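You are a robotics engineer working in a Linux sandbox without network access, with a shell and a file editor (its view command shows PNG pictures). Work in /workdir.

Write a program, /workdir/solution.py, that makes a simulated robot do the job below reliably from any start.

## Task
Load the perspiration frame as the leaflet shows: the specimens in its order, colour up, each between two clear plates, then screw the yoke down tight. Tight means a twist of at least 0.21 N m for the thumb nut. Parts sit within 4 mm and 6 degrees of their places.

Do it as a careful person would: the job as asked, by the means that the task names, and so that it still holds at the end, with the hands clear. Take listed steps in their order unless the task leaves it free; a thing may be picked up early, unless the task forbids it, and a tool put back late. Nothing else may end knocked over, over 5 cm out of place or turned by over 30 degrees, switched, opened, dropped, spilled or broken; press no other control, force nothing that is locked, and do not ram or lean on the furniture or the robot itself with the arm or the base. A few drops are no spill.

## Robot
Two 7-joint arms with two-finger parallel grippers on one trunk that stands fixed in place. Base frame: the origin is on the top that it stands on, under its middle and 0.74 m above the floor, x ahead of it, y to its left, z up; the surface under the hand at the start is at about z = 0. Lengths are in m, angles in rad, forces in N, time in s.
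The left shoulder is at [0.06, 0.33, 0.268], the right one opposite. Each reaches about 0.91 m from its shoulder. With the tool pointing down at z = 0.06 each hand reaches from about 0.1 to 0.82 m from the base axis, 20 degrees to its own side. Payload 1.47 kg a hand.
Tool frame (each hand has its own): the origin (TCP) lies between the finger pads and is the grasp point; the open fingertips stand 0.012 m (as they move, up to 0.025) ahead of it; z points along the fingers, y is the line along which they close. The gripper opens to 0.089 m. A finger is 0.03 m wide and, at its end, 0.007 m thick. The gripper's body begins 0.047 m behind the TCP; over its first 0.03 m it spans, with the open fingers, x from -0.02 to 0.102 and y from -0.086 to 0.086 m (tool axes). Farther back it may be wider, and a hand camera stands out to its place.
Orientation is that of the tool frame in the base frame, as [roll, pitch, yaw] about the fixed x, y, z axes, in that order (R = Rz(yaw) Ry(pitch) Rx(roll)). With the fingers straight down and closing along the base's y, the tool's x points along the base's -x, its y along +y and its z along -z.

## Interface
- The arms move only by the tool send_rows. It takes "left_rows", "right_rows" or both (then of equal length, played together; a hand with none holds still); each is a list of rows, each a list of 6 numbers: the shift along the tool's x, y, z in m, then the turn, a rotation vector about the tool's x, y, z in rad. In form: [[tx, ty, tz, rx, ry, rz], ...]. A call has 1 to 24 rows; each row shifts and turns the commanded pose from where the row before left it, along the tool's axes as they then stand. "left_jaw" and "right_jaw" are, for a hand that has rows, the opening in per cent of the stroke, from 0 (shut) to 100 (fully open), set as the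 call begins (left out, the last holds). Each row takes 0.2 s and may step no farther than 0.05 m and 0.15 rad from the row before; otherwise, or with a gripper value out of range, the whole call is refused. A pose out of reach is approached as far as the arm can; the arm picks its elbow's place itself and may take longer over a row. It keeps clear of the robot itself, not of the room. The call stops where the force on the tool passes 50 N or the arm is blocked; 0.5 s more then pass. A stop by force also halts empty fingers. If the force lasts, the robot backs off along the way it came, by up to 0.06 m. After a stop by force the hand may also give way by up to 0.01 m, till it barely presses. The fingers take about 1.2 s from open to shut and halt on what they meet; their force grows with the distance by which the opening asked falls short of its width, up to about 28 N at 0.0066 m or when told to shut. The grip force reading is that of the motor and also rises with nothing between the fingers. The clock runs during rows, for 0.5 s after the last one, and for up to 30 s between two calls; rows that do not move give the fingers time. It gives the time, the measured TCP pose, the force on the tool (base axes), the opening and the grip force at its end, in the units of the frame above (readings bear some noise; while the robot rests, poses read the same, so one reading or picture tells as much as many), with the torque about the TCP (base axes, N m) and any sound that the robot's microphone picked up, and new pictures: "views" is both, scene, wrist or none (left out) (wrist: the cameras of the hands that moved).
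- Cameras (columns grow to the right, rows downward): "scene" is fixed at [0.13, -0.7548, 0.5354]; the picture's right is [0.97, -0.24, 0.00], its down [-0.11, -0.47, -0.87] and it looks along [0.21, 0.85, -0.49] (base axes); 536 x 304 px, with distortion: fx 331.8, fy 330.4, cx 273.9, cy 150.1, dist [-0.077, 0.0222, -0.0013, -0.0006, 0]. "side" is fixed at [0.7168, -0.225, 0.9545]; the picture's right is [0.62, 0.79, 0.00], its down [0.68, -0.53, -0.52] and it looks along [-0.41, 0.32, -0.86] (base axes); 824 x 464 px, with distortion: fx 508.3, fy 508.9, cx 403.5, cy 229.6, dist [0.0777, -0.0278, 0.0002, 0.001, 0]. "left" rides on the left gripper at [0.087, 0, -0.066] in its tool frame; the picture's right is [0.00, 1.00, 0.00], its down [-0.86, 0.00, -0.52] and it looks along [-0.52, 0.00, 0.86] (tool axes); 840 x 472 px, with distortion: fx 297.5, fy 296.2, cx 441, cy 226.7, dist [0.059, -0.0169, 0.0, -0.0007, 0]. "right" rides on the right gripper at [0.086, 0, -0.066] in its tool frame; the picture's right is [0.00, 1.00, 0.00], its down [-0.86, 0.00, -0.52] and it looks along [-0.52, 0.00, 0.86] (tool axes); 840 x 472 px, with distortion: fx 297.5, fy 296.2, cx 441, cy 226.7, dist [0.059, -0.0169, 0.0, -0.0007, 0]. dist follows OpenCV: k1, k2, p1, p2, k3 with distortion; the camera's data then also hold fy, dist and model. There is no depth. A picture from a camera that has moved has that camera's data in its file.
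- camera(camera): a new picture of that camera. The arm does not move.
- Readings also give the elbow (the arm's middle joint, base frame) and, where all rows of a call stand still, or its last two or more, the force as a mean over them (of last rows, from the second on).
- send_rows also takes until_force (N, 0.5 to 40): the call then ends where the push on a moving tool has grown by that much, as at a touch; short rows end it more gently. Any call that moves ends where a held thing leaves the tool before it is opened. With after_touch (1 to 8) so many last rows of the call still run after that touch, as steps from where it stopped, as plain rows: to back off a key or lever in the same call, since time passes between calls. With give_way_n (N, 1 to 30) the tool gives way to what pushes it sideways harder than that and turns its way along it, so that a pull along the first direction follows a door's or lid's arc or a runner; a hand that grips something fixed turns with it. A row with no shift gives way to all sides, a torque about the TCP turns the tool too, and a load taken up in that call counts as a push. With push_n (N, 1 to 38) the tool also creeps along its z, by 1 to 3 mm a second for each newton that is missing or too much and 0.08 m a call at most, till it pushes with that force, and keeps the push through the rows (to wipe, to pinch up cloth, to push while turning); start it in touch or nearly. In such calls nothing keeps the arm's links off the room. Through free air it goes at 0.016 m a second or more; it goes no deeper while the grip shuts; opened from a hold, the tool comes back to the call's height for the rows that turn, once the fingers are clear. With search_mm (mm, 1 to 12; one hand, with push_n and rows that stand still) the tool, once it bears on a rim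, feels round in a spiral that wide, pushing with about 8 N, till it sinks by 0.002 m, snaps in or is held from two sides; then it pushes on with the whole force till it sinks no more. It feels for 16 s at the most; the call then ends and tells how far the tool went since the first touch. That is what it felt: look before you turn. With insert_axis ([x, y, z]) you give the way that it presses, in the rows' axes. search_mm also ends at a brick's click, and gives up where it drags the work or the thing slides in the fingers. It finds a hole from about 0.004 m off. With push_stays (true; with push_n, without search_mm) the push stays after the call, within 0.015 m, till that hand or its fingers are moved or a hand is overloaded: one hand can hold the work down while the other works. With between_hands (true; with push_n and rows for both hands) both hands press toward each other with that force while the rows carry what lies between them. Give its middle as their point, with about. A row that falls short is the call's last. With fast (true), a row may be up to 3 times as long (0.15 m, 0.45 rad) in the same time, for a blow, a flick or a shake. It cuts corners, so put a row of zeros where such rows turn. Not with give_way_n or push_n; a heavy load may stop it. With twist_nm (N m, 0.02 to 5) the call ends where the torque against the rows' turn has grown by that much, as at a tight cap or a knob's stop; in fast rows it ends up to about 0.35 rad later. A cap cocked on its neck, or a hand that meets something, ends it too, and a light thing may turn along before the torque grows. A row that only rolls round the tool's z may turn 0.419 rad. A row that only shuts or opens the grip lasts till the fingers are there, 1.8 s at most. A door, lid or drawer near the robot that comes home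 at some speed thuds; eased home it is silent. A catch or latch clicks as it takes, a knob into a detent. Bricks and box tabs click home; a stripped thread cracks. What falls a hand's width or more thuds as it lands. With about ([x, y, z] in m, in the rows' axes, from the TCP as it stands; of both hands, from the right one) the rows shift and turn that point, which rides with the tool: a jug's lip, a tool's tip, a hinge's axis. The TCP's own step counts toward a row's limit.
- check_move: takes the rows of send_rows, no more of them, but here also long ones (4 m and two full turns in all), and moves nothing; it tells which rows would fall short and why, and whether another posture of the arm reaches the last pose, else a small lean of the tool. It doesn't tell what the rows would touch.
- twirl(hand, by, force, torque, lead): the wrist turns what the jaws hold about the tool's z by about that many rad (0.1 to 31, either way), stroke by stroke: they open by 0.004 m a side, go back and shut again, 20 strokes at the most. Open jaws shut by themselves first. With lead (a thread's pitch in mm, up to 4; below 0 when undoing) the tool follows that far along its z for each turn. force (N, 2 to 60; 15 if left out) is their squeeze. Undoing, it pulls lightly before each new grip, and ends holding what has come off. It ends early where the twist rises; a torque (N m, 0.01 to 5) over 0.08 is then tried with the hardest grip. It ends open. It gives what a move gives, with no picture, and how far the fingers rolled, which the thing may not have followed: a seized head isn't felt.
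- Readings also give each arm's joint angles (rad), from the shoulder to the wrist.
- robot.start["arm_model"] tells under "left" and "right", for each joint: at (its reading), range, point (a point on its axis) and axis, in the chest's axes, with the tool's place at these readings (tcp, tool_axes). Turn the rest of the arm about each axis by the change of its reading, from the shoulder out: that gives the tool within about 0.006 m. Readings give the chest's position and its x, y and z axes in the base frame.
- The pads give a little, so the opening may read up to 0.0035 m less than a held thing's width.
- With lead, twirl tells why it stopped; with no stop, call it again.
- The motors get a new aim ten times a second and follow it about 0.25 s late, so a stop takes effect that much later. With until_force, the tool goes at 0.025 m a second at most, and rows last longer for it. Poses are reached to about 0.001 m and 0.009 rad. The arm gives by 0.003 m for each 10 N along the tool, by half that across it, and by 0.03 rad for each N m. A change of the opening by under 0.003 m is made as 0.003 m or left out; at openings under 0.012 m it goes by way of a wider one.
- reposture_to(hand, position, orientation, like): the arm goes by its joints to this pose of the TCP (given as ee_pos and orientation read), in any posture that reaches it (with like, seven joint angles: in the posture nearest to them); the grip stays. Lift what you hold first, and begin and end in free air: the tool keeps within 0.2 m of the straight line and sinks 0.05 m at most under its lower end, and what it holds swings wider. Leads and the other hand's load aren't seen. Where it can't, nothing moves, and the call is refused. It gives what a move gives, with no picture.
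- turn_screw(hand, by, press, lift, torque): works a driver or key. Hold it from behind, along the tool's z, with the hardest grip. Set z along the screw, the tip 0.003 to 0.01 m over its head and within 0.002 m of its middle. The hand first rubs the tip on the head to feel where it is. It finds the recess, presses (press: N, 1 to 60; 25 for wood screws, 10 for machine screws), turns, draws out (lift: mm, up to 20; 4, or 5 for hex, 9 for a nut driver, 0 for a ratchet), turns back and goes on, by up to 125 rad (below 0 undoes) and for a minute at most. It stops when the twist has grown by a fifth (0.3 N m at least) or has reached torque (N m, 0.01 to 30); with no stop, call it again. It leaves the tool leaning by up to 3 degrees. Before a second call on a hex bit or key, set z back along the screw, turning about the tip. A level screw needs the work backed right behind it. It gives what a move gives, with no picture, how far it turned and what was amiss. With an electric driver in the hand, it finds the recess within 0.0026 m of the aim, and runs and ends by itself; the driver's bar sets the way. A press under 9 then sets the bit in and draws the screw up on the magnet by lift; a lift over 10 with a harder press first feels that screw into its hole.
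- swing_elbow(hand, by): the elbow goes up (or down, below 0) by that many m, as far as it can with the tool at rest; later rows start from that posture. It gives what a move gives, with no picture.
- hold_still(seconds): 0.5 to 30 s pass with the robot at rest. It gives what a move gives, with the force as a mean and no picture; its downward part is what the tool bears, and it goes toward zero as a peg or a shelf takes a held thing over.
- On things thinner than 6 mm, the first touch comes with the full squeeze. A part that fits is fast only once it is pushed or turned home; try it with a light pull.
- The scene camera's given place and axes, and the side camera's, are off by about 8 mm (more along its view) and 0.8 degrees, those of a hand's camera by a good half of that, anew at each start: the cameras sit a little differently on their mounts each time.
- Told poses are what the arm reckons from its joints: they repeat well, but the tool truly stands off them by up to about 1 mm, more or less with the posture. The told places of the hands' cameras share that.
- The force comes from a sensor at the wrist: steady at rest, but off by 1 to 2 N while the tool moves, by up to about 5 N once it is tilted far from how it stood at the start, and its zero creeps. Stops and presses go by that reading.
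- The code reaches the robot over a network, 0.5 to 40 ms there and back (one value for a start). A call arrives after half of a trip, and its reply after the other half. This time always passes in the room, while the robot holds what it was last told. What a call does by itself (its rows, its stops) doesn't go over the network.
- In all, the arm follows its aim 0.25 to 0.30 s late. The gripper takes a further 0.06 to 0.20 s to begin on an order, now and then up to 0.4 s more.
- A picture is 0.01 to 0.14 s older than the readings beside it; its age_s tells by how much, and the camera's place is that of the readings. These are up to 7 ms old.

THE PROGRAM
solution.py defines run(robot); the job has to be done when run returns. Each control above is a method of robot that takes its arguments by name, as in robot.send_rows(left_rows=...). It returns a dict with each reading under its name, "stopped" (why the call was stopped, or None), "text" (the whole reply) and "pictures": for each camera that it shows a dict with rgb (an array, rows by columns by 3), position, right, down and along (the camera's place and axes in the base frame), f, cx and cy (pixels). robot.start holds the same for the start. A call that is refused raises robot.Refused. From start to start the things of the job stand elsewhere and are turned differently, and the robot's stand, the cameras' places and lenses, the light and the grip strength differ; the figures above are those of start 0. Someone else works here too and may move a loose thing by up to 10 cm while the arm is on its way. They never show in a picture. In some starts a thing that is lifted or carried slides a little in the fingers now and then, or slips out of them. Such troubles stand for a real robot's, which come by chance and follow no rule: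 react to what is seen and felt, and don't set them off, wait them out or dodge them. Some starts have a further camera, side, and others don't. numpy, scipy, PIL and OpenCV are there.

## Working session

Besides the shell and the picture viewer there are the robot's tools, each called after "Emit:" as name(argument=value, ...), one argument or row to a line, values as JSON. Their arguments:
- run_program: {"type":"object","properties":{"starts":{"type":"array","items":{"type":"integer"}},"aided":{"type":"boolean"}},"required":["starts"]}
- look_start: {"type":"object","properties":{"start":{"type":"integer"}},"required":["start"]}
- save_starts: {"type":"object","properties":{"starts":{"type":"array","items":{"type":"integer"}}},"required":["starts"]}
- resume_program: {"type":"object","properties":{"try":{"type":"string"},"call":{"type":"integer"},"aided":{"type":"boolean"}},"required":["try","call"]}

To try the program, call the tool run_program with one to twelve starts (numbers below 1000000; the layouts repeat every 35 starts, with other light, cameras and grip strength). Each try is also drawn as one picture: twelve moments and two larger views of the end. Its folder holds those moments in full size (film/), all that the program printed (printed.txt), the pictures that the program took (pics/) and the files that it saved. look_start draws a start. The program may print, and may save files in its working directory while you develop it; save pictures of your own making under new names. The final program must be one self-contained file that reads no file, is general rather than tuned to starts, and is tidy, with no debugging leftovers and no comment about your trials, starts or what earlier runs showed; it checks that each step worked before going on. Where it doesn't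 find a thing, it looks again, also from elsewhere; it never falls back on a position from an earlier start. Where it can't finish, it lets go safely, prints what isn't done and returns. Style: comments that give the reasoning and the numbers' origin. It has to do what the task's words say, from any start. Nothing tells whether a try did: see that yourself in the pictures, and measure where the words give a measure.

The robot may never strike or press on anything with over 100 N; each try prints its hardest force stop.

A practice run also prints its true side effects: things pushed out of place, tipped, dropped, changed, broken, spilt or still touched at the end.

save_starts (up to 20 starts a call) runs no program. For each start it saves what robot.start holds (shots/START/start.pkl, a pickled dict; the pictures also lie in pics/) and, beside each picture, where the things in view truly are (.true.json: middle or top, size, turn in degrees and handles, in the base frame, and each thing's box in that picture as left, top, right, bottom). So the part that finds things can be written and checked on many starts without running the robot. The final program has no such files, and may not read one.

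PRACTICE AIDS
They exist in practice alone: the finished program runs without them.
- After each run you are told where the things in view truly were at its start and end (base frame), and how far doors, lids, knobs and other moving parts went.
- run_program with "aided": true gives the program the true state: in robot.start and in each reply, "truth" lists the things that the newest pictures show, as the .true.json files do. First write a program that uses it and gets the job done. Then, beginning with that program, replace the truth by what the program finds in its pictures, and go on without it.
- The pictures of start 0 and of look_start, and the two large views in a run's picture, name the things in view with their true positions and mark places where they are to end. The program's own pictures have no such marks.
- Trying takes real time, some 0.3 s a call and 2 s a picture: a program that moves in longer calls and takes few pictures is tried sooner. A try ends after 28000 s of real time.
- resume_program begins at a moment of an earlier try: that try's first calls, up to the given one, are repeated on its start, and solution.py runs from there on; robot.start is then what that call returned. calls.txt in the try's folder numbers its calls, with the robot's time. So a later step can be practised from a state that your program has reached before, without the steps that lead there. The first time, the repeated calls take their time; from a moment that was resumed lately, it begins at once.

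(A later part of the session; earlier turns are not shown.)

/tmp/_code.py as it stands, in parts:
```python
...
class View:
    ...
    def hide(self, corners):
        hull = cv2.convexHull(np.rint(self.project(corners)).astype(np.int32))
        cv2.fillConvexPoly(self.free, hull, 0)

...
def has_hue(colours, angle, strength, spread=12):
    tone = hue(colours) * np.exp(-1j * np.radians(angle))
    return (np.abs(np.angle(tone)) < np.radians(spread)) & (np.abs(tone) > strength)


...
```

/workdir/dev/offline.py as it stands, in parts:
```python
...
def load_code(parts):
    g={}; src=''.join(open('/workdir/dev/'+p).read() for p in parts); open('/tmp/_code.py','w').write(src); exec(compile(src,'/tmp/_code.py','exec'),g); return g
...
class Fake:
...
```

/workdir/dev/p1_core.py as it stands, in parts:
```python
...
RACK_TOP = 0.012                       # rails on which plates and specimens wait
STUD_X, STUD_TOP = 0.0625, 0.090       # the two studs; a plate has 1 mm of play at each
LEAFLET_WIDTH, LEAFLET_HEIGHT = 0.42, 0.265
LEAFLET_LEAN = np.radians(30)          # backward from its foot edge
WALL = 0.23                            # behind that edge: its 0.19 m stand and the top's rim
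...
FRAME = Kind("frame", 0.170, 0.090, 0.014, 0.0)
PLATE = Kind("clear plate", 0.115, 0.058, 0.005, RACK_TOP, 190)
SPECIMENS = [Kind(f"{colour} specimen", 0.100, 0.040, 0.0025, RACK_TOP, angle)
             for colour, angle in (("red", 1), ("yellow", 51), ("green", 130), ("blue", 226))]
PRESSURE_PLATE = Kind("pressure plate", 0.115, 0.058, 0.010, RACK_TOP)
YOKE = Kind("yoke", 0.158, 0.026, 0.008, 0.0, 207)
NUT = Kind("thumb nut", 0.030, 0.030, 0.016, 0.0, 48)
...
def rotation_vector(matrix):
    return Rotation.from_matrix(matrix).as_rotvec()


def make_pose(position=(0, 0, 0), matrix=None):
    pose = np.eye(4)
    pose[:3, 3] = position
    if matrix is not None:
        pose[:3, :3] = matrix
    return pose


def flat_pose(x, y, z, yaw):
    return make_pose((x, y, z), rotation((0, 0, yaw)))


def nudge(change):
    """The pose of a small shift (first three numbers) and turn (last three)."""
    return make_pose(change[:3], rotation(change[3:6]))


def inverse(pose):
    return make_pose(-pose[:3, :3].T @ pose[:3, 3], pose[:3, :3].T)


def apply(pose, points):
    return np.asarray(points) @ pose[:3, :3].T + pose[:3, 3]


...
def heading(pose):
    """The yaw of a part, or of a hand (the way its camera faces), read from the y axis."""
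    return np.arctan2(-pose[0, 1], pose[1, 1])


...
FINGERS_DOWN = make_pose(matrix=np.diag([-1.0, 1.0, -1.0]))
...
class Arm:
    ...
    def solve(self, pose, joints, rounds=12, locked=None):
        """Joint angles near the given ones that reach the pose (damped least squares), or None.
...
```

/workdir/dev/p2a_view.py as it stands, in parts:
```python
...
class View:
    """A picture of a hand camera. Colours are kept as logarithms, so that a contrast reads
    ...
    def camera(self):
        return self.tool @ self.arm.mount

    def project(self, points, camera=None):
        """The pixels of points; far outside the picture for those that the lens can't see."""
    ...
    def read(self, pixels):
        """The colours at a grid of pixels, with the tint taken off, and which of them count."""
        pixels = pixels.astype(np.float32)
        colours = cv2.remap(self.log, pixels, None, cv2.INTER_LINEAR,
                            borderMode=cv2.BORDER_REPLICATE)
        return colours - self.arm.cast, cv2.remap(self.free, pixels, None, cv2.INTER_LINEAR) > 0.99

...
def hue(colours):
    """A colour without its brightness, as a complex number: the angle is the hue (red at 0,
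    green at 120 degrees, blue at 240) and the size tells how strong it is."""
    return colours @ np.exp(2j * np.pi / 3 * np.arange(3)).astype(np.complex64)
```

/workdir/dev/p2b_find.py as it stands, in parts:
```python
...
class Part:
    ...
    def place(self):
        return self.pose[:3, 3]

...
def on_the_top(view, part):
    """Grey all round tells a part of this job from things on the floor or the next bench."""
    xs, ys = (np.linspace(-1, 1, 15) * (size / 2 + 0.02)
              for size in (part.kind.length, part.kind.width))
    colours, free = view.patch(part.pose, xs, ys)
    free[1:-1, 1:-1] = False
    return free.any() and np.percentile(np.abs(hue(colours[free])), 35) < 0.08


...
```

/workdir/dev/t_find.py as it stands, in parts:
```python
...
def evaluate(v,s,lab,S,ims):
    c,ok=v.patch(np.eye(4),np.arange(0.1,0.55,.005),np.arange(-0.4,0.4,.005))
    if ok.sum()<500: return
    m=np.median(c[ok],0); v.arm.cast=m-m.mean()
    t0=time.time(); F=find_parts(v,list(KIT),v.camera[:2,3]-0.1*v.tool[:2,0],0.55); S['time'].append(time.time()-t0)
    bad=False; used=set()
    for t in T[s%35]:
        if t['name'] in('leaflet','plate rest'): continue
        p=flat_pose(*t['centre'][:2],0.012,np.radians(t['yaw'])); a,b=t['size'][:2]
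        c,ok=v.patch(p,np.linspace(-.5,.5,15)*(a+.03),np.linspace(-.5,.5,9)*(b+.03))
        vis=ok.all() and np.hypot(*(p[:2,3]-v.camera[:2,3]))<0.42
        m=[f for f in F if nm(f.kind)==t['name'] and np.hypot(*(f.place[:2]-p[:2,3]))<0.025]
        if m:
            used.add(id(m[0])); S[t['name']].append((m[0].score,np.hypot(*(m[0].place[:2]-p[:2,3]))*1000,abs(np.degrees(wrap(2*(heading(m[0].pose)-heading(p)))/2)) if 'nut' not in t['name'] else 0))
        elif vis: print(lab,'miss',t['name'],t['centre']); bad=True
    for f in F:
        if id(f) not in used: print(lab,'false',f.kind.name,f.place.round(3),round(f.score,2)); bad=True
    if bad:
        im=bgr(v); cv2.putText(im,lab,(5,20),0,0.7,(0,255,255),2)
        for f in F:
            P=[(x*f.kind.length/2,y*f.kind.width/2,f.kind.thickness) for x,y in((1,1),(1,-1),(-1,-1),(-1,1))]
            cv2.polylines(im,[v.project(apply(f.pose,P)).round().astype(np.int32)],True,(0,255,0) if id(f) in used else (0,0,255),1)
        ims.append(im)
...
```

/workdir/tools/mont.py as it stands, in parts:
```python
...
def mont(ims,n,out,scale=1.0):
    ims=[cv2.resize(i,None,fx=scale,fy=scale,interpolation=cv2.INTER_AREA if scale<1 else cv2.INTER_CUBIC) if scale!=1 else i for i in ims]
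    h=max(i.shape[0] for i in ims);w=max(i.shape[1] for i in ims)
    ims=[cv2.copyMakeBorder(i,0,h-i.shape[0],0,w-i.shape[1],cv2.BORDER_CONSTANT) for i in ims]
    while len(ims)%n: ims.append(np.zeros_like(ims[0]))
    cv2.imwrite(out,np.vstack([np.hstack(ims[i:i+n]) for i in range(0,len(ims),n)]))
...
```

View /workdir/view/a.png

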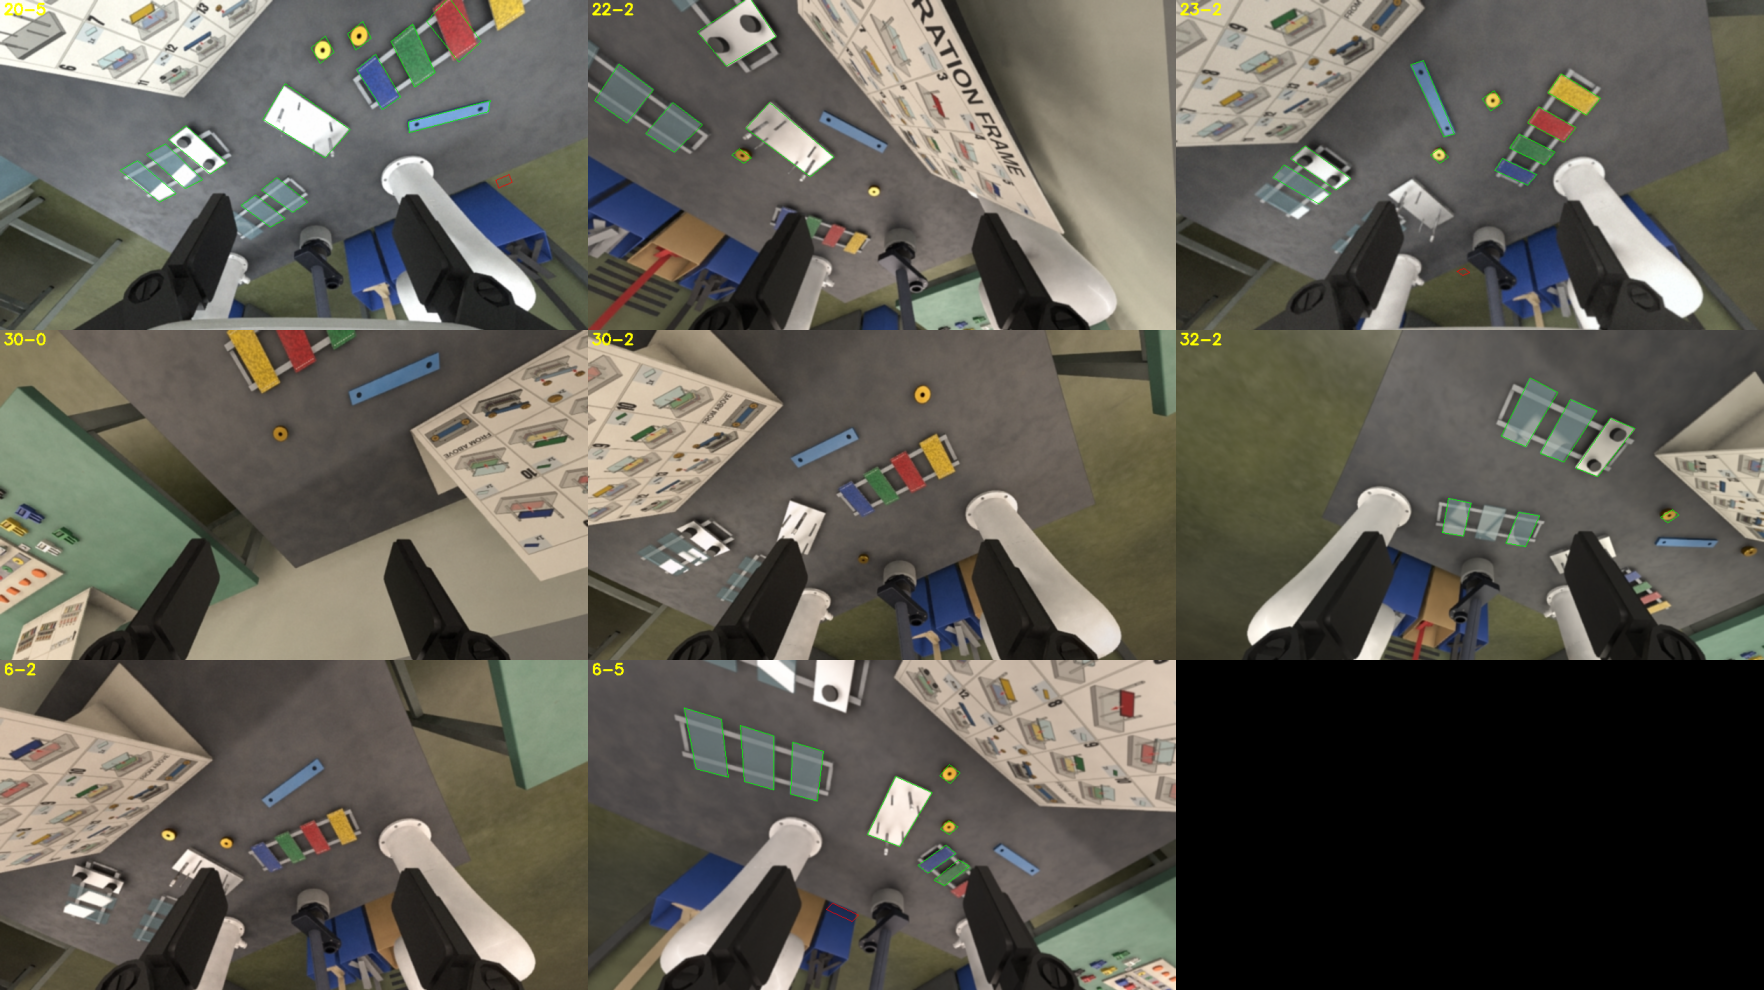

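```bash
cd /workdir; sed -i 's/v.arm.cast=m-m.mean()$/v.arm.cast=v.arm.cast+m-m.mean()/' dev/t_find.py
python3 - <<'E'
s=open('dev/p2b_find.py').read()
s=s.replace('''    return free.any() and np.percentile(np.abs(hue(colours[free])), 35) < 0.08
''','''    return (part.place[0] > 0.02 and free.any()
            and np.percentile(np.abs(hue(colours[free])), 35) < 0.08)
''')
open('dev/p2b_find.py','w').write(s)
E
cat > dev/p2c_fit.py <<'E'


# ----------------------------------------------------------------------------------------------
# Measuring a part to a fraction of a millimetre
# ----------------------------------------------------------------------------------------------
def circle(x, z, radius, count):
    angles = np.arange(count) * 2 * np.pi / count
    ring = np.c_[np.cos(angles), np.sin(angles), 0 * angles]
    return (x, 0, z) + radius * ring, ring


def wireframe(kind, eye):
    """Points on the edges of a part that show from eye (given in the part's axes), and the
    level direction square to the edge at each. A side that faces the eye ends at its foot;
    its upper edge counts too if the two are some four pixels (0.013 rad) apart."""
    if kind is NUT:
        points, outward = circle(0, kind.thickness, kind.width / 2, 48)
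    else:
        pieces = []
        for axis, sign in itertools.product((0, 1), (1, -1)):
            half = np.roll((kind.length / 2, kind.width / 2), -axis)
            run = np.linspace(-1, 1, 24) * (half[1] - 0.002)
            side = np.c_[np.roll(np.c_[0 * run + sign * half[0], run], axis, 1),
                         0 * run + kind.thickness]
            pieces.append((side, np.tile(sign * np.eye(3)[axis], (len(run), 1))))
        points, outward = (np.vstack(a) for a in zip(*pieces))
    facing = ((eye - points) * outward).sum(1) / ((eye - points) ** 2).sum(1) * kind.thickness
    feet, rims = facing > 0, (facing <= 0) | (facing > 0.013)
    pieces = [(points[feet] * (1, 1, 0), outward[feet]), (points[rims], outward[rims])]
    if kind is NUT:
        pieces.append(circle(0, kind.thickness, NUT_BORE / 2, 16))
    if kind is YOKE:
        pieces += [circle(x, kind.thickness, YOKE_BORE / 2, 16) for x in (STUD_X, -STUD_X)]
    return tuple(np.vstack(a) for a in zip(*pieces))


class Edges:
    """How sharply the colour changes across a part's outline, for each point of the outline
    and each offset from it in half pixels."""

    def __init__(self, view, kind, pose, spans):
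        points, outward = wireframe(kind, apply(inverse(pose), view.camera[:3, 3]))
        pixels = view.project(apply(pose, points))
        along = view.project(apply(pose, points + 1e-4 * np.cross(outward, (0, 0, 1)))) - pixels
        along /= np.linalg.norm(along, axis=1, keepdims=True) + 1e-9
        across = along[:, ::-1] * (1, -1)
        # Pixels across the edge for each m or rad that the part moves by.
        rates = np.stack([((view.project(apply(pose @ nudge(step), points)) - pixels) * across)
                          .sum(1) / 1e-4 for step in 1e-4 * np.eye(6)], 1)
        self.reach = int(2 * min(70, (np.abs(rates) @ spans).max()) + 8)
        offsets = np.arange(-self.reach - 2, self.reach + 3) / 2
        lines = pixels[:, None] + offsets[:, None] * across[:, None]
        reads = [view.read(lines + k * along[:, None]) for k in (-1.5, 0, 1.5)]
        colours = np.mean([np.exp(c) for c, _ in reads], axis=0)
        free = reads[1][1][:, 4:] & reads[1][1][:, :-4]
        self.slope = np.linalg.norm(colours[:, 4:] - colours[:, :-4], axis=-1) * free
        # Grain makes steps of some 3 % of the brightness; from 15 % on an edge is beyond doubt.
        self.contrast = np.clip((self.slope / np.linalg.norm(colours[:, 2:-2], axis=-1) - 0.03)
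                                / 0.12, 0, 1)
        self.shown = free[:, self.reach]
        self.points, self.outward, self.pixels = points, outward, pixels
        self.across, self.rates = across, rates
        ridge = self.slope >= cv2.dilate(self.slope, np.ones((1, 5)))
        self.ridges = (self.contrast * ridge).astype(np.float32)

    def best_change(self, spans, blur):
        """The change of pose, from a grid, that brings the most points onto edges. Returns
        the grid's steps as well."""
        steps = blur / np.percentile(np.abs(self.rates), 90, axis=0).clip(1)
        axes = [np.arange(-n, n + 1) * step for step, n in zip(steps, np.rint(spans / steps))]
        changes = np.stack(np.meshgrid(*axes), -1).reshape(-1, 6).astype(np.float32)
        spread = np.max([np.roll(self.ridges, k, 1) * (1 - (k / (2 * blur + 1)) ** 2)
                         for k in range(-2 * blur, 2 * blur + 1)], axis=0)
        spread[:, [0, -1]] = 0
        score = np.zeros(len(changes))
        for profile, rate in zip(spread, self.rates):
            score += profile.take(np.rint(2 * changes @ rate).astype(int) + self.reach, mode="clip")
        score -= 2 * ((changes / np.maximum(spans, steps)) ** 2).sum(1)     # ties go to the nearer
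        return changes[score.argmax()], steps

    def offsets(self):
        """The offset in pixels of the clearest edge close to each point, and its weight."""
        near = np.arange(-5, 6)
        weighed = self.ridges[:, self.reach + near] * (1 - (near / 6) ** 2)
        rows, at = np.arange(len(weighed)), self.reach + near[weighed.argmax(1)]
        before, top, after = (self.slope[rows, at + k] for k in (-1, 0, 1))
        between_cells = 0.5 * (before - after) / np.minimum(before - 2 * top + after, -1e-6)
        return (at - self.reach + between_cells.clip(-1, 1)) / 2, weighed.max(1) * self.shown


def measure(view, kind, pose, spans, play=None):
    """Fit a part's outline to a view. The pose may be off by spans (shifts and turns in the
    part's axes), which a grid is searched for, and by the smaller play, which least squares
    takes up. Returns the pose and the share of the outline that bears it out."""
    spans = np.array(spans, float)
    play = spans if play is None else np.maximum(spans, play)
    for blur in (3, 1):
        change, steps = Edges(view, kind, pose, spans).best_change(spans, blur)
        pose, spans = pose @ nudge(change), np.minimum(spans, 1.5 * steps)
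    moved = np.zeros(6)
    for tolerance in (2.0, 1.2, 0.8, 0.8):
        edges = Edges(view, kind, pose, np.zeros(6))
        offsets, weights = edges.offsets()
        weights = weights / (1 + (offsets / tolerance) ** 2) ** 2
        rates = edges.rates * play
        normal = rates.T * weights @ rates + np.eye(6)
        change = np.linalg.solve(normal, rates.T @ (weights * offsets) - moved)
        pose, moved = pose @ nudge(change * play), moved + change
    # Both the length and the width have to be borne out, by ten points each at the least.
    hits = (np.abs(offsets) < 1.2) & (weights > 0.1)
    groups = [edges.shown & (np.abs(edges.outward[:, axis]) > 0.7) for axis in (0, 1)]
    return pose, min(hits[group].sum() / max(10, group.sum()) for group in groups)


def correct_mount(arm, views, poses):
    """Correct the camera's place on the tool, so that the frame's outline, as fitted in each
    view by itself, comes out at one level place in all of them. Returns that place, and what
    is left of the misfit in pixels."""
    marks = []
    for view, pose in zip(views, poses):
        edges = Edges(view, FRAME, pose, np.zeros(6))
        offsets, weights = edges.offsets()
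        good = (weights > 0.3) & (np.abs(offsets) < 1.2)
        seen = edges.pixels + offsets[:, None] * edges.across
        # A fit may have the frame either way round.
        turn = flat_pose(0, 0, 0, np.pi * np.rint((heading(pose) - heading(poses[0])) / np.pi))
        marks.append((view, apply(turn, edges.points[good]), seen[good], edges.across[good]))

    def misfit(unknown):
        frame, mount = flat_pose(*unknown[6:8], 0, unknown[8]), arm.mount @ nudge(unknown[:6])
        errors = [((view.project(apply(frame, points), view.tool @ mount) - seen) * across).sum(1)
                  for view, points, seen, across in marks]
        return np.concatenate(errors + [unknown[:6] / np.repeat((0.004, 0.01), 3)])

    guess = np.r_[np.zeros(6), poses[0][:2, 3], heading(poses[0])]
    result = least_squares(misfit, guess, loss="soft_l1", x_scale=0.001)
    arm.mount = arm.mount @ nudge(result.x[:6])
    print('mount',(result.x[:6]*1000).round(1))
    return flat_pose(*result.x[6:8], 0, result.x[8]), np.percentile(np.abs(result.fun), 80)
E
sed -i 's/^BOSS_X, BOSS_TOP = .*/&\nNUT_BORE, YOKE_BORE = 0.008, 0.010/' dev/p1_core.py
cat > dev/t_fit.py <<'E'
import sys,time; sys.path.insert(0,'/workdir/dev')
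from offline import *
g=load_code(['p1_core.py','p2a_view.py','p2b_find.py','p2c_fit.py']); globals().update({k:v for k,v in g.items() if k[0]!='_'})
np.set_printoptions(precision=2,suppress=True,linewidth=160)
def draw(im,v,kind,pose,k=1):
    e=Edges(v,kind,pose,np.zeros(6)); o,w=e.offsets()
    for p,oo,ww,sh in zip(e.pixels,o,w,e.shown):
        c=(0,255,0) if abs(oo)<1.2 and ww>0.1 else (0,0,255) if sh else (255,0,0)
        cv2.circle(im,(int(round((p[0]+.5)*k-.5)),int(round((p[1]+.5)*k-.5))),1,c,-1)
def six(p): return np.r_[p[:3,3]*1000,np.degrees(rotation_vector(p[:3,:3]))]
def old_views(d):
    L=pickle.load(open(d+'/log.pkl','rb')); st=pickle.load(open('/workdir/shots/0/start.pkl','rb')); rd=dict(st)
    arms={c:Arm(Fake(st),rd,c) for c in('left','right')}; out=[]
    for l in L:
        if l['cam'] in arms: rd.update(l['state']); v=View(arms[l['cam']],l); v.meta=l; out.append(v)
    return out
if __name__=='__main__':
    for d in('003','005','006'):
        try: print(d,[(i,v.meta['tag'],v.arm.side,v.camera[:3,3].round(2).tolist()) for i,v in enumerate(old_views(f'runs/{d}_start0'))])
        except Exception as e: print(d,e)
E
python3 dev/t_fit.py
```

```text
003 [(0, 'leaf', 'right', [0.4, 0.0, 0.36]), (1, 'leaf2', 'right', [0.39, 0.0, 0.27]), (2, 'base', 'right', [0.27, 0.1, 0.28]), (3, 'base2', 'right', [0.27, 0.03, 0.22]), (4, 'base3', 'right', [0.24, 0.14, 0.22]), (5, 'spec', 'right', [0.21, -0.17, 0.22]), (6, 'nut', 'right', [0.32, -0.26, 0.13]), (7, 'yoke', 'right', [0.35, -0.11, 0.14]), (8, 'press', 'left', [0.4, 0.31, 0.17])]
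005 [(0, 'base', 'right', [0.26, 0.04, 0.23]), (1, 'base', 'right', [0.26, 0.05, 0.22]), (2, 'base', 'right', [0.24, 0.09, 0.23]), (3, 'base', 'right', [0.25, 0.13, 0.21]), (4, 'base', 'right', [0.21, 0.16, 0.17]), (5, 'base', 'right', [0.31, 0.04, 0.23]), (6, 'base', 'right', [0.31, 0.04, 0.22]), (7, 'base', 'right', [0.31, 0.04, 0.22]), (8, 'base', 'right', [0.31, 0.04, 0.22]), (9, 'base', 'right', [0.31, 0.04, 0.22]), (10, 'base', 'right', [0.28, 0.07, 0.34]), (11, 'fing', 'right', [0.27, -0.34, 0.37]), (12, 'fing', 'right', [0.27, -0.34, 0.37]), (13, 'fing', 'right', [0.27, -0.34, 0.37]), (14, 'fing', 'right', [0.27, -0.34, 0.37]), (15, 'fing', 'right', [0.27, -0.34, 0.37])]
006 [(0, '0', 'right', [0.24, 0.02, 0.22]), (1, 'still', 'right', [0.24, 0.02, 0.22]), (2, 'still', 'right', [0.24, 0.02, 0.22]), (3, 'still', 'right', [0.24, 0.02, 0.22]), (4, 'x0.0003', 'right', [0.24, 0.02, 0.22]), (5, 'x0.0003', 'right', [0.24, 0.02, 0.22]), (6, 'x0.0003', 'right', [0.24, 0.02, 0.22]), (7, 'x-0.0003', 'right', [0.24, 0.02, 0.22]), (8, 'x-0.0003', 'right', [0.24, 0.02, 0.22]), (9, 'x-0.0003', 'right', [0.24, 0.02, 0.22]), (10, 'x0.001', 'right', [0.24, 0.02, 0.22]), (11, 'x-0.001', 'right', [0.24, 0.02, 0.22]), (12, 'y0.0003', 'right', [0.24, 0.02, 0.22]), (13, 'y0.0003', 'right', [0.24, 0.02, 0.22]), (14, 'y-0.0003', 'right', [0.24, 0.02, 0.22]), (15, 'y-0.0003', 'right', [0.24, 0.02, 0.22]), (16, 'y+-', 'right', [0.24, 0.02, 0.22]), (17, 'y-+', 'right', [0.24, 0.02, 0.22]), (18, 'z-+', 'right', [0.24, 0.02, 0.22]), (19, 'z+30', 'right', [0.24, 0.02, 0.19]), (20, 'z-30', 'right', [0.24, 0.02, 0.22]), (21, 'rz', 'right', [0.24, 0.02, 0.22])]
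```

```bash
cd /workdir; cat > dev/t_fit2.py <<'E'
import sys; sys.path.insert(0,'/workdir/dev')
from t_fit import *
vs=old_views('runs/005_start0'); arm=vs[0].arm
B=flat_pose(0.297,0.099,0,np.radians(-125))
use=[vs[i] for i in(1,2,3,4,6,10)]
for rnd in range(2):
    t=time.time(); R=[measure(v,FRAME,B,(.012,.012,0,0,0,.06) if rnd==0 else (.002,.002,0,0,0,.01),(0,0,.005,.01,.01,0)) for v in use]
    for p,q in R: print(six(inverse(B)@p),round(q,2))
    B,res=correct_mount(arm,use,[p for p,q in R]); print(six(B),res,time.time()-t)
mount=arm.mount; ims=[]
def show(v,items,box):
    im=cv2.resize(bgr(v),None,fx=2,fy=2,interpolation=cv2.INTER_CUBIC)
    for k,p in items: draw(im,v,k,p,2)
    ims.append(im[2*box[1]:2*box[1]+800,2*box[0]:2*box[0]+600])
w=old_views('runs/007_start0'); w[0].arm.mount=mount
for i,k,p in[(0,PLATE,flat_pose(.264,.265,.012,.30)),(1,PLATE,flat_pose(.258,.272,.012,.37)),(8,SPECIMENS[3],flat_pose(.27,-.054,.012,.03))]:
    t=time.time(); p,q=measure(w[i],k,p,(.008,.008,0,0,0,.08),(0,0,.002,.01,.01,0)); print(i,six(p),q,round(time.time()-t,2))
for i,k,z in[(4,PLATE,.0207),(5,PLATE,.0207),(12,SPECIMENS[3],.0229),(13,SPECIMENS[3],.0229)]:
    v=w[i]; p0=v.tool@FINGERS_DOWN@make_pose((0.005,0,-z+.002))@nudge((0,0,0,0,.05,0))
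    t=time.time(); p,q=measure(v,k,p0,(.012,0,.004,0,.2,0),(0,.001,0,.01,0,.01)); print(i,six(inverse(v.tool@FINGERS_DOWN)@p),q,round(time.time()-t,2))
    it=[(k,p)]
    if i in(5,13):
        v.hide(apply(p,[(x*(k.length/2+.001),y*(k.width/2+.001),z) for x in(1,-1) for y in(1,-1) for z in(0,k.thickness)]))
        b,q=measure(v,FRAME,B,(.004,.004,0,0,0,.03)); print('  frame',six(inverse(B)@b),q); it.append((FRAME,b))
        show(v,it,(280,20))
u=old_views('runs/003_start0'); u[0].arm.mount=mount
for i,k,p,box in[(6,NUT,flat_pose(.406,-.256,0,0),(280,20)),(7,YOKE,flat_pose(.449,-.105,0,np.radians(-62)),(280,20)),(8,PRESSURE_PLATE,flat_pose(.479,.31,.012,np.radians(13)),(280,20))]:
    p,q=measure(u[i],k,p,(.008,.008,0,0,0,.08*(k is not NUT)),(0,0,.004,.01,.01,0)); print(k.name,six(p),q); show(u[i],[(k,p)],box)
mont(ims,3,'view/a.png')
E
python3 dev/t_fit2.py
```

```text
[ 1.63  6.77  0.69  0.21  0.64 -0.08] 0.96
[ 6.53  3.16 -0.06  0.07  0.16 -0.1 ] 0.95
[ 6.89 -0.77  0.33  0.04 -0.07 -0.14] 0.48
[ 6.65 -2.34 -0.45 -0.17 -0.4  -0.19] 0.79
[-2.94  6.98 -0.77  0.53  0.57 -0.27] 0.95
[ 2.    7.81 -0.81  0.04  0.23 -0.12] 0.96
mount [5.  3.2 1.7 5.2 5.1 5.4]
[ 297.42   98.44    0.     -0.     -0.   -125.27] 0.8758209747284377 0.24895024299621582
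[-0.9  -0.01 -0.6  -0.06  0.47 -0.06] 0.96
[-0.02 -0.4  -0.24 -0.17  0.21  0.02] 0.95
[ 0.11 -0.14  0.21 -0.   -0.21 -0.18] 0.62
[ 0.04 -0.48  0.21 -0.42 -0.17  0.01] 0.79
[ 0.42  0.27 -1.06  0.49  0.33 -0.15] 0.95
[ 0.1   0.18 -1.99 -0.    0.18 -0.09] 0.96
mount [ 0.1 -0.2  0.  -1.3 -0.1 -0.4]
[ 297.37   98.6     0.     -0.     -0.   -125.26] 0.7217378128766263 0.1751999855041504
0 [260.72 270.05  11.78  -0.03  -0.08  20.34] 0.9166666666666666 0.02
1 [261.1  270.27  12.69  -0.09   0.34  20.29] 0.9166666666666666 0.02
8 [266.86 -57.46  12.89   0.05   0.4   -1.19] 0.9583333333333334 0.02
4 [  0.53   0.33 -19.88   0.1   -0.45   0.25] 0.8 0.04
5 [  0.33   0.44 -19.83  -0.07  -0.18   0.26] 0.8732394366197183 0.03
  frame [-0.44 -0.04  0.    0.    0.   -0.2 ] 1.0
12 [  4.55   0.45 -21.57   0.1    3.31   0.18] 0.9333333333333333 0.03
13 [  5.24   0.62 -22.45   0.07   2.87   0.03] 1.0 0.03
  frame [-0.61 -0.32  0.    0.    0.   -0.15] 0.9310344827586207
thumb nut [ 405.03 -257.48   -0.37   -0.     -0.24    0.  ] 0.627906976744186
yoke [ 450.78 -103.73    0.17    0.3    -0.12  -62.17] 0.8947368421052632
pressure plate [479.3  316.03  11.03  -0.08   0.05  12.89] 0.5
```

View /workdir/view/a.png

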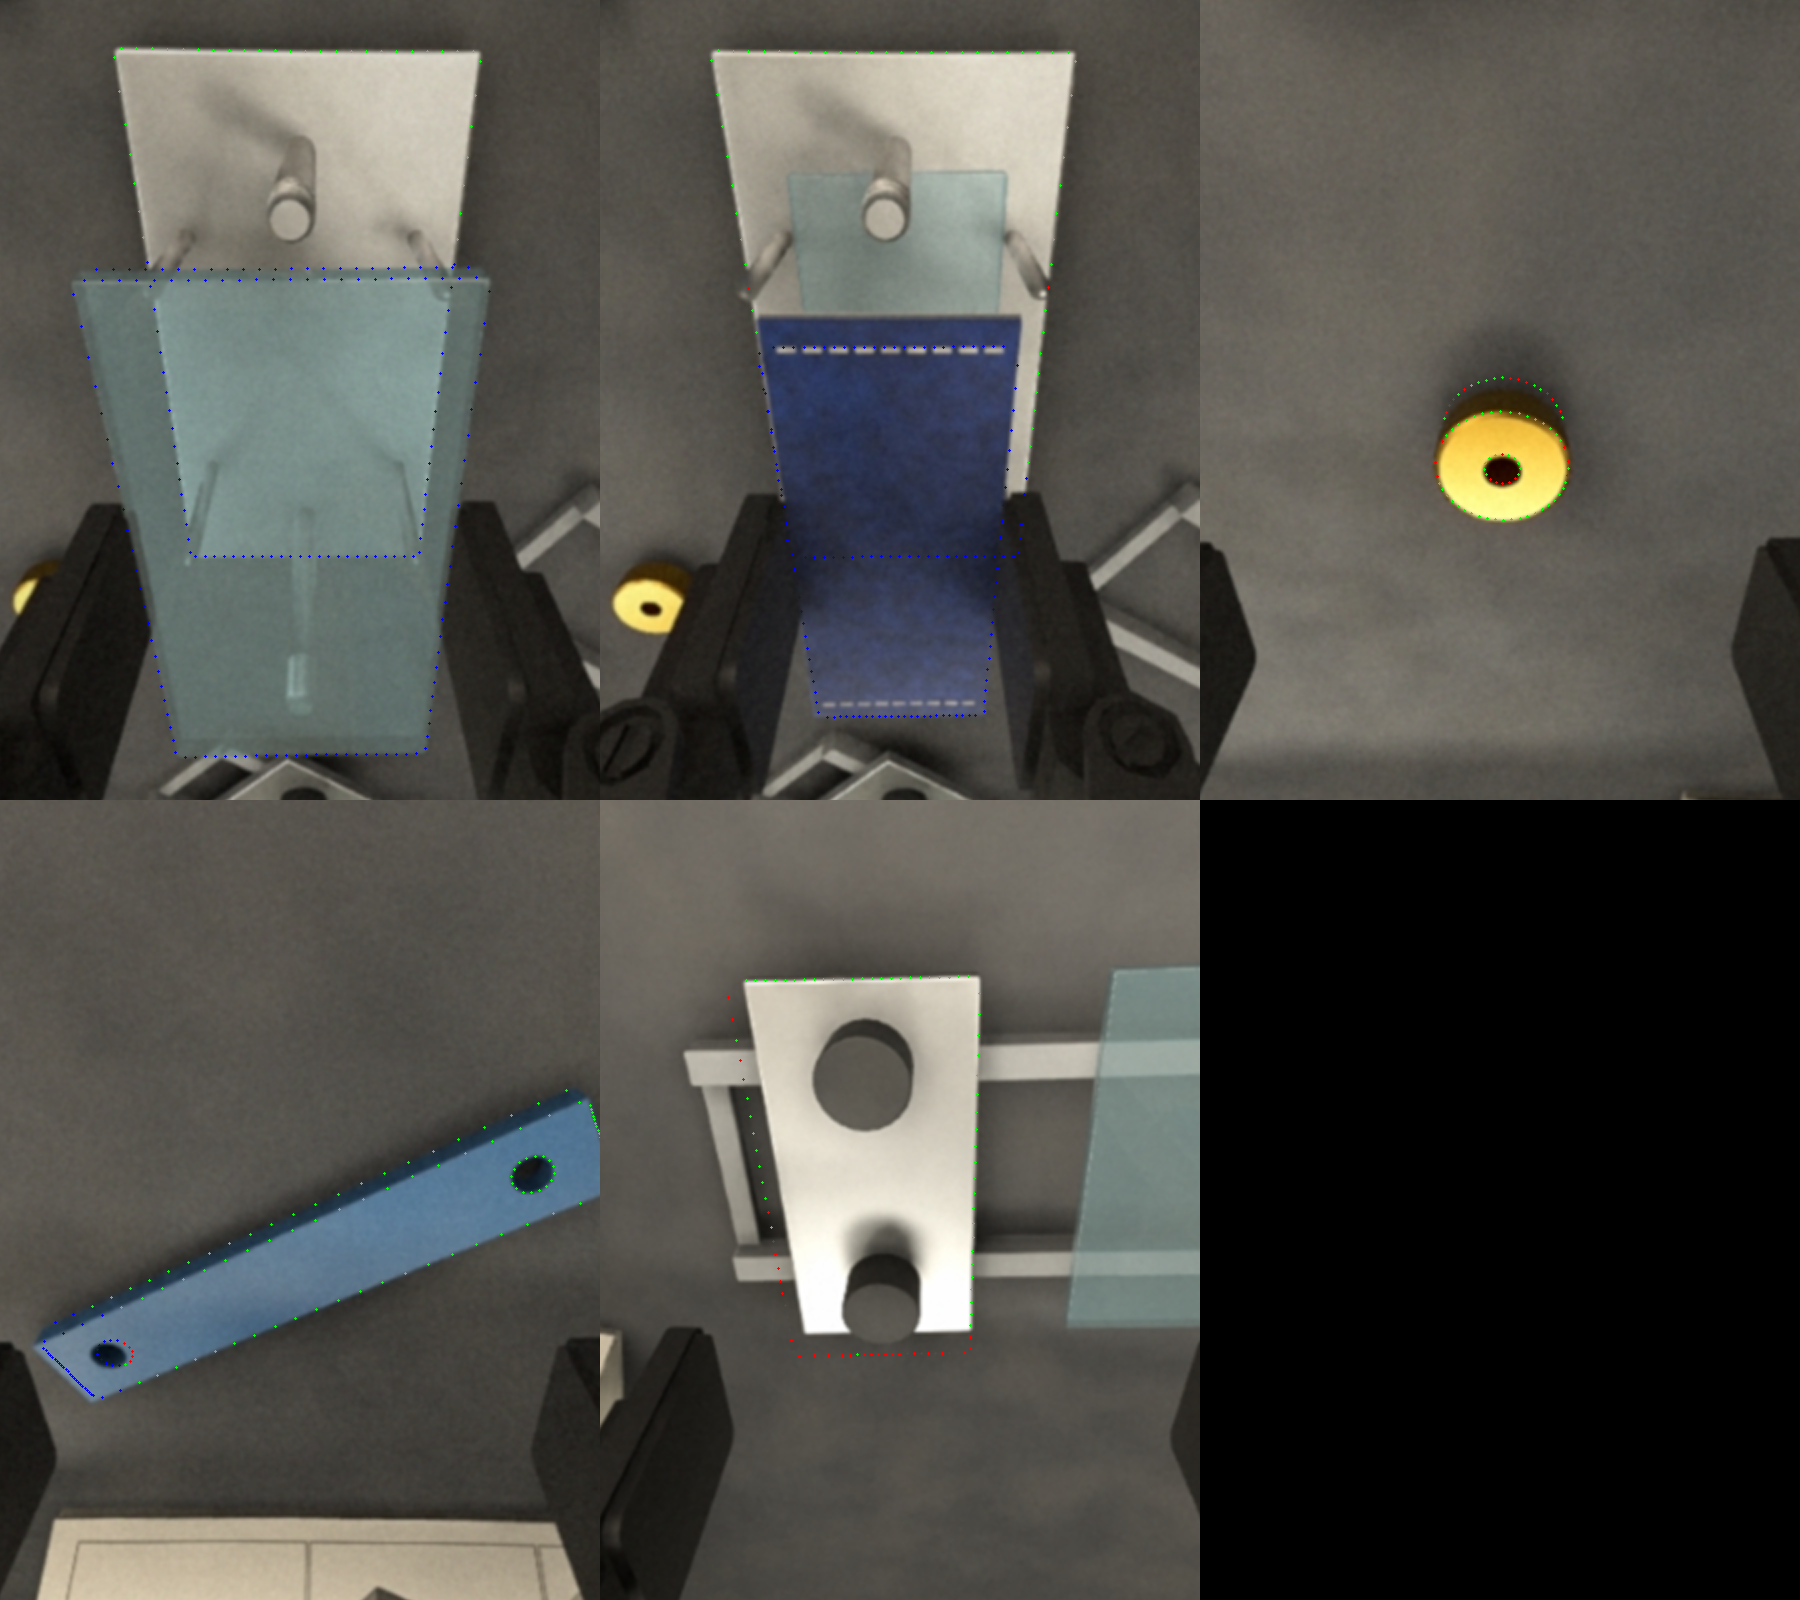

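```bash
cd /workdir; python3 - <<'E'
s=open('dev/p2c_fit.py').read()
old=s[s.index("    if kind is NUT:\n        points, outward = circle"):s.index("class Edges:")]
s=s.replace(old,'''    if kind is NUT:
        pieces = [circle(0, kind.thickness, kind.width / 2, 48),
                  circle(0, kind.thickness, NUT_BORE / 2, 16)]
        return tuple(np.vstack(a) for a in zip(*pieces))
    pieces = []
    for axis, sign in itertools.product((0, 1), (1, -1)):
        out, run = np.roll((kind.length / 2, kind.width / 2), -axis)
        outward, along = sign * np.eye(3)[axis], np.eye(3)[1 - axis]
        foot = out * outward + np.linspace(-1, 1, 24)[:, None] * (run - 0.002) * along
        sight = eye - out * outward
        spread = sight @ outward / (sight @ sight) * kind.thickness
        heights = [kind.thickness] if spread <= 0 else [0, kind.thickness][:1 + (spread > 0.013)]
        pieces += [(foot + (0, 0, z), np.tile(outward, (len(foot), 1))) for z in heights]
    if kind is YOKE:
        pieces += [circle(x, kind.thickness, YOKE_BORE / 2, 16) for x in (STUD_X, -STUD_X)]
    return tuple(np.vstack(a) for a in zip(*pieces))


''')
old=s[s.index("        self.reach = int("):s.index("    def best_change")]
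s=s.replace(old,'''        self.reach = int(2 * min(70, (np.abs(rates) @ spans).max()) + 24)
        offsets = np.arange(-self.reach - 2, self.reach + 3) / 2
        lines = pixels[:, None] + offsets[:, None] * across[:, None]
        reads = [view.read(lines + k * along[:, None]) for k in (-1.5, 0, 1.5)]
        colours = np.mean([np.exp(c) for c, _ in reads], axis=0)
        free = reads[1][1][:, 4:] & reads[1][1][:, :-4]
        self.slope = np.linalg.norm(colours[:, 4:] - colours[:, :-4], axis=-1) * free
        # Grain makes steps of up to 4 % of the brightness; a plate's edge makes 10 to 30 %.
        step = np.maximum(self.slope / np.linalg.norm(colours[:, 2:-2], axis=-1) - 0.04, 0)
        ridge = self.slope >= cv2.dilate(self.slope, np.ones((1, 5)))
        self.ridges = (ridge * step / (step + 0.06)).astype(np.float32)
        if kind in SPECIMENS:       # its stitches make edges too, but with webbing beyond them
            webbing = has_hue(np.log(colours[:, 2:-2]), kind.hue, 0.2, 20).astype(np.float32)
            self.ridges *= np.roll(cv2.blur(webbing, (13, 1)), -12, 1) < 0.4
        self.shown = free[:, self.reach]
        self.points, self.outward, self.pixels = points, outward, pixels
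        self.across, self.rates = across, rates

''')
s=s.replace('''        across = along[:, ::-1] * (1, -1)
''','''        across = along[:, ::-1] * (1, -1)        # outward, for a part seen from above
''')
s=s.replace("(weights > 0.1)","(weights > 0.12)")
open('dev/p2c_fit.py','w').write(s)
s=open('dev/p1_core.py').read()
s=s.replace('0.115, 0.058, 0.010, RACK_TOP)','0.115, 0.058, 0.006, RACK_TOP)')
s=s.replace('''STUD_X, STUD_TOP = 0.0625, 0.090       # the two studs; a plate has 1 mm of play at each
''','''STUD_X, STUD_TOP = 0.0625, 0.090       # the two studs; a plate has 1 mm of play at each
PIN_X, PIN_Y, PIN_TOP = 0.040, 0.0325, 0.060     # the four guide pins, with as much play
''')
open('dev/p1_core.py','w').write(s)
E
cat >> dev/t_fit2.py <<'E'
v=w[13]; e=Edges(v,FRAME,B,np.zeros(6)); print('outward sign',np.sign(((v.project(apply(B,e.points+1e-3*e.outward))-e.pixels)*e.across).sum(1)).mean())
E
python3 dev/t_fit2.py | tail -14
```

```text
[ 297.37   98.61    0.     -0.     -0.   -125.26] 0.7093818113983426 0.2659320831298828
0 [260.71 270.05  11.8   -0.03  -0.07  20.34] 0.875 0.03
1 [261.11 270.28  12.67  -0.07   0.33  20.29] 0.8958333333333334 0.04
8 [266.89 -57.45  12.81   0.03   0.32  -1.18] 0.9583333333333334 0.04
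4 [  0.54   0.31 -19.88   0.05  -0.48   0.22] 0.75 0.05
5 [  0.33   0.45 -19.83  -0.07  -0.18   0.26] 0.8309859154929577 0.05
  frame [-0.44 -0.04  0.    0.    0.   -0.2 ] 1.0
12 [ -0.21   0.3  -20.2   -0.02   1.43  -0.09] 0.9772727272727273 0.05
13 [ -1.01   0.11 -19.14  -0.15   2.13   0.02] 0.6470588235294118 0.05
  frame [-0.61 -0.32  0.    0.    0.   -0.14] 0.9259259259259259
thumb nut [ 404.76 -257.45   -0.04   -0.02   -0.11   -0.  ] 0.5555555555555556
yoke [ 450.71 -103.81    0.3     0.23   -0.11  -62.18] 0.8947368421052632
pressure plate [479.13 316.28  11.77  -0.07   0.04  12.88] 0.5
outward sign 1.0
```

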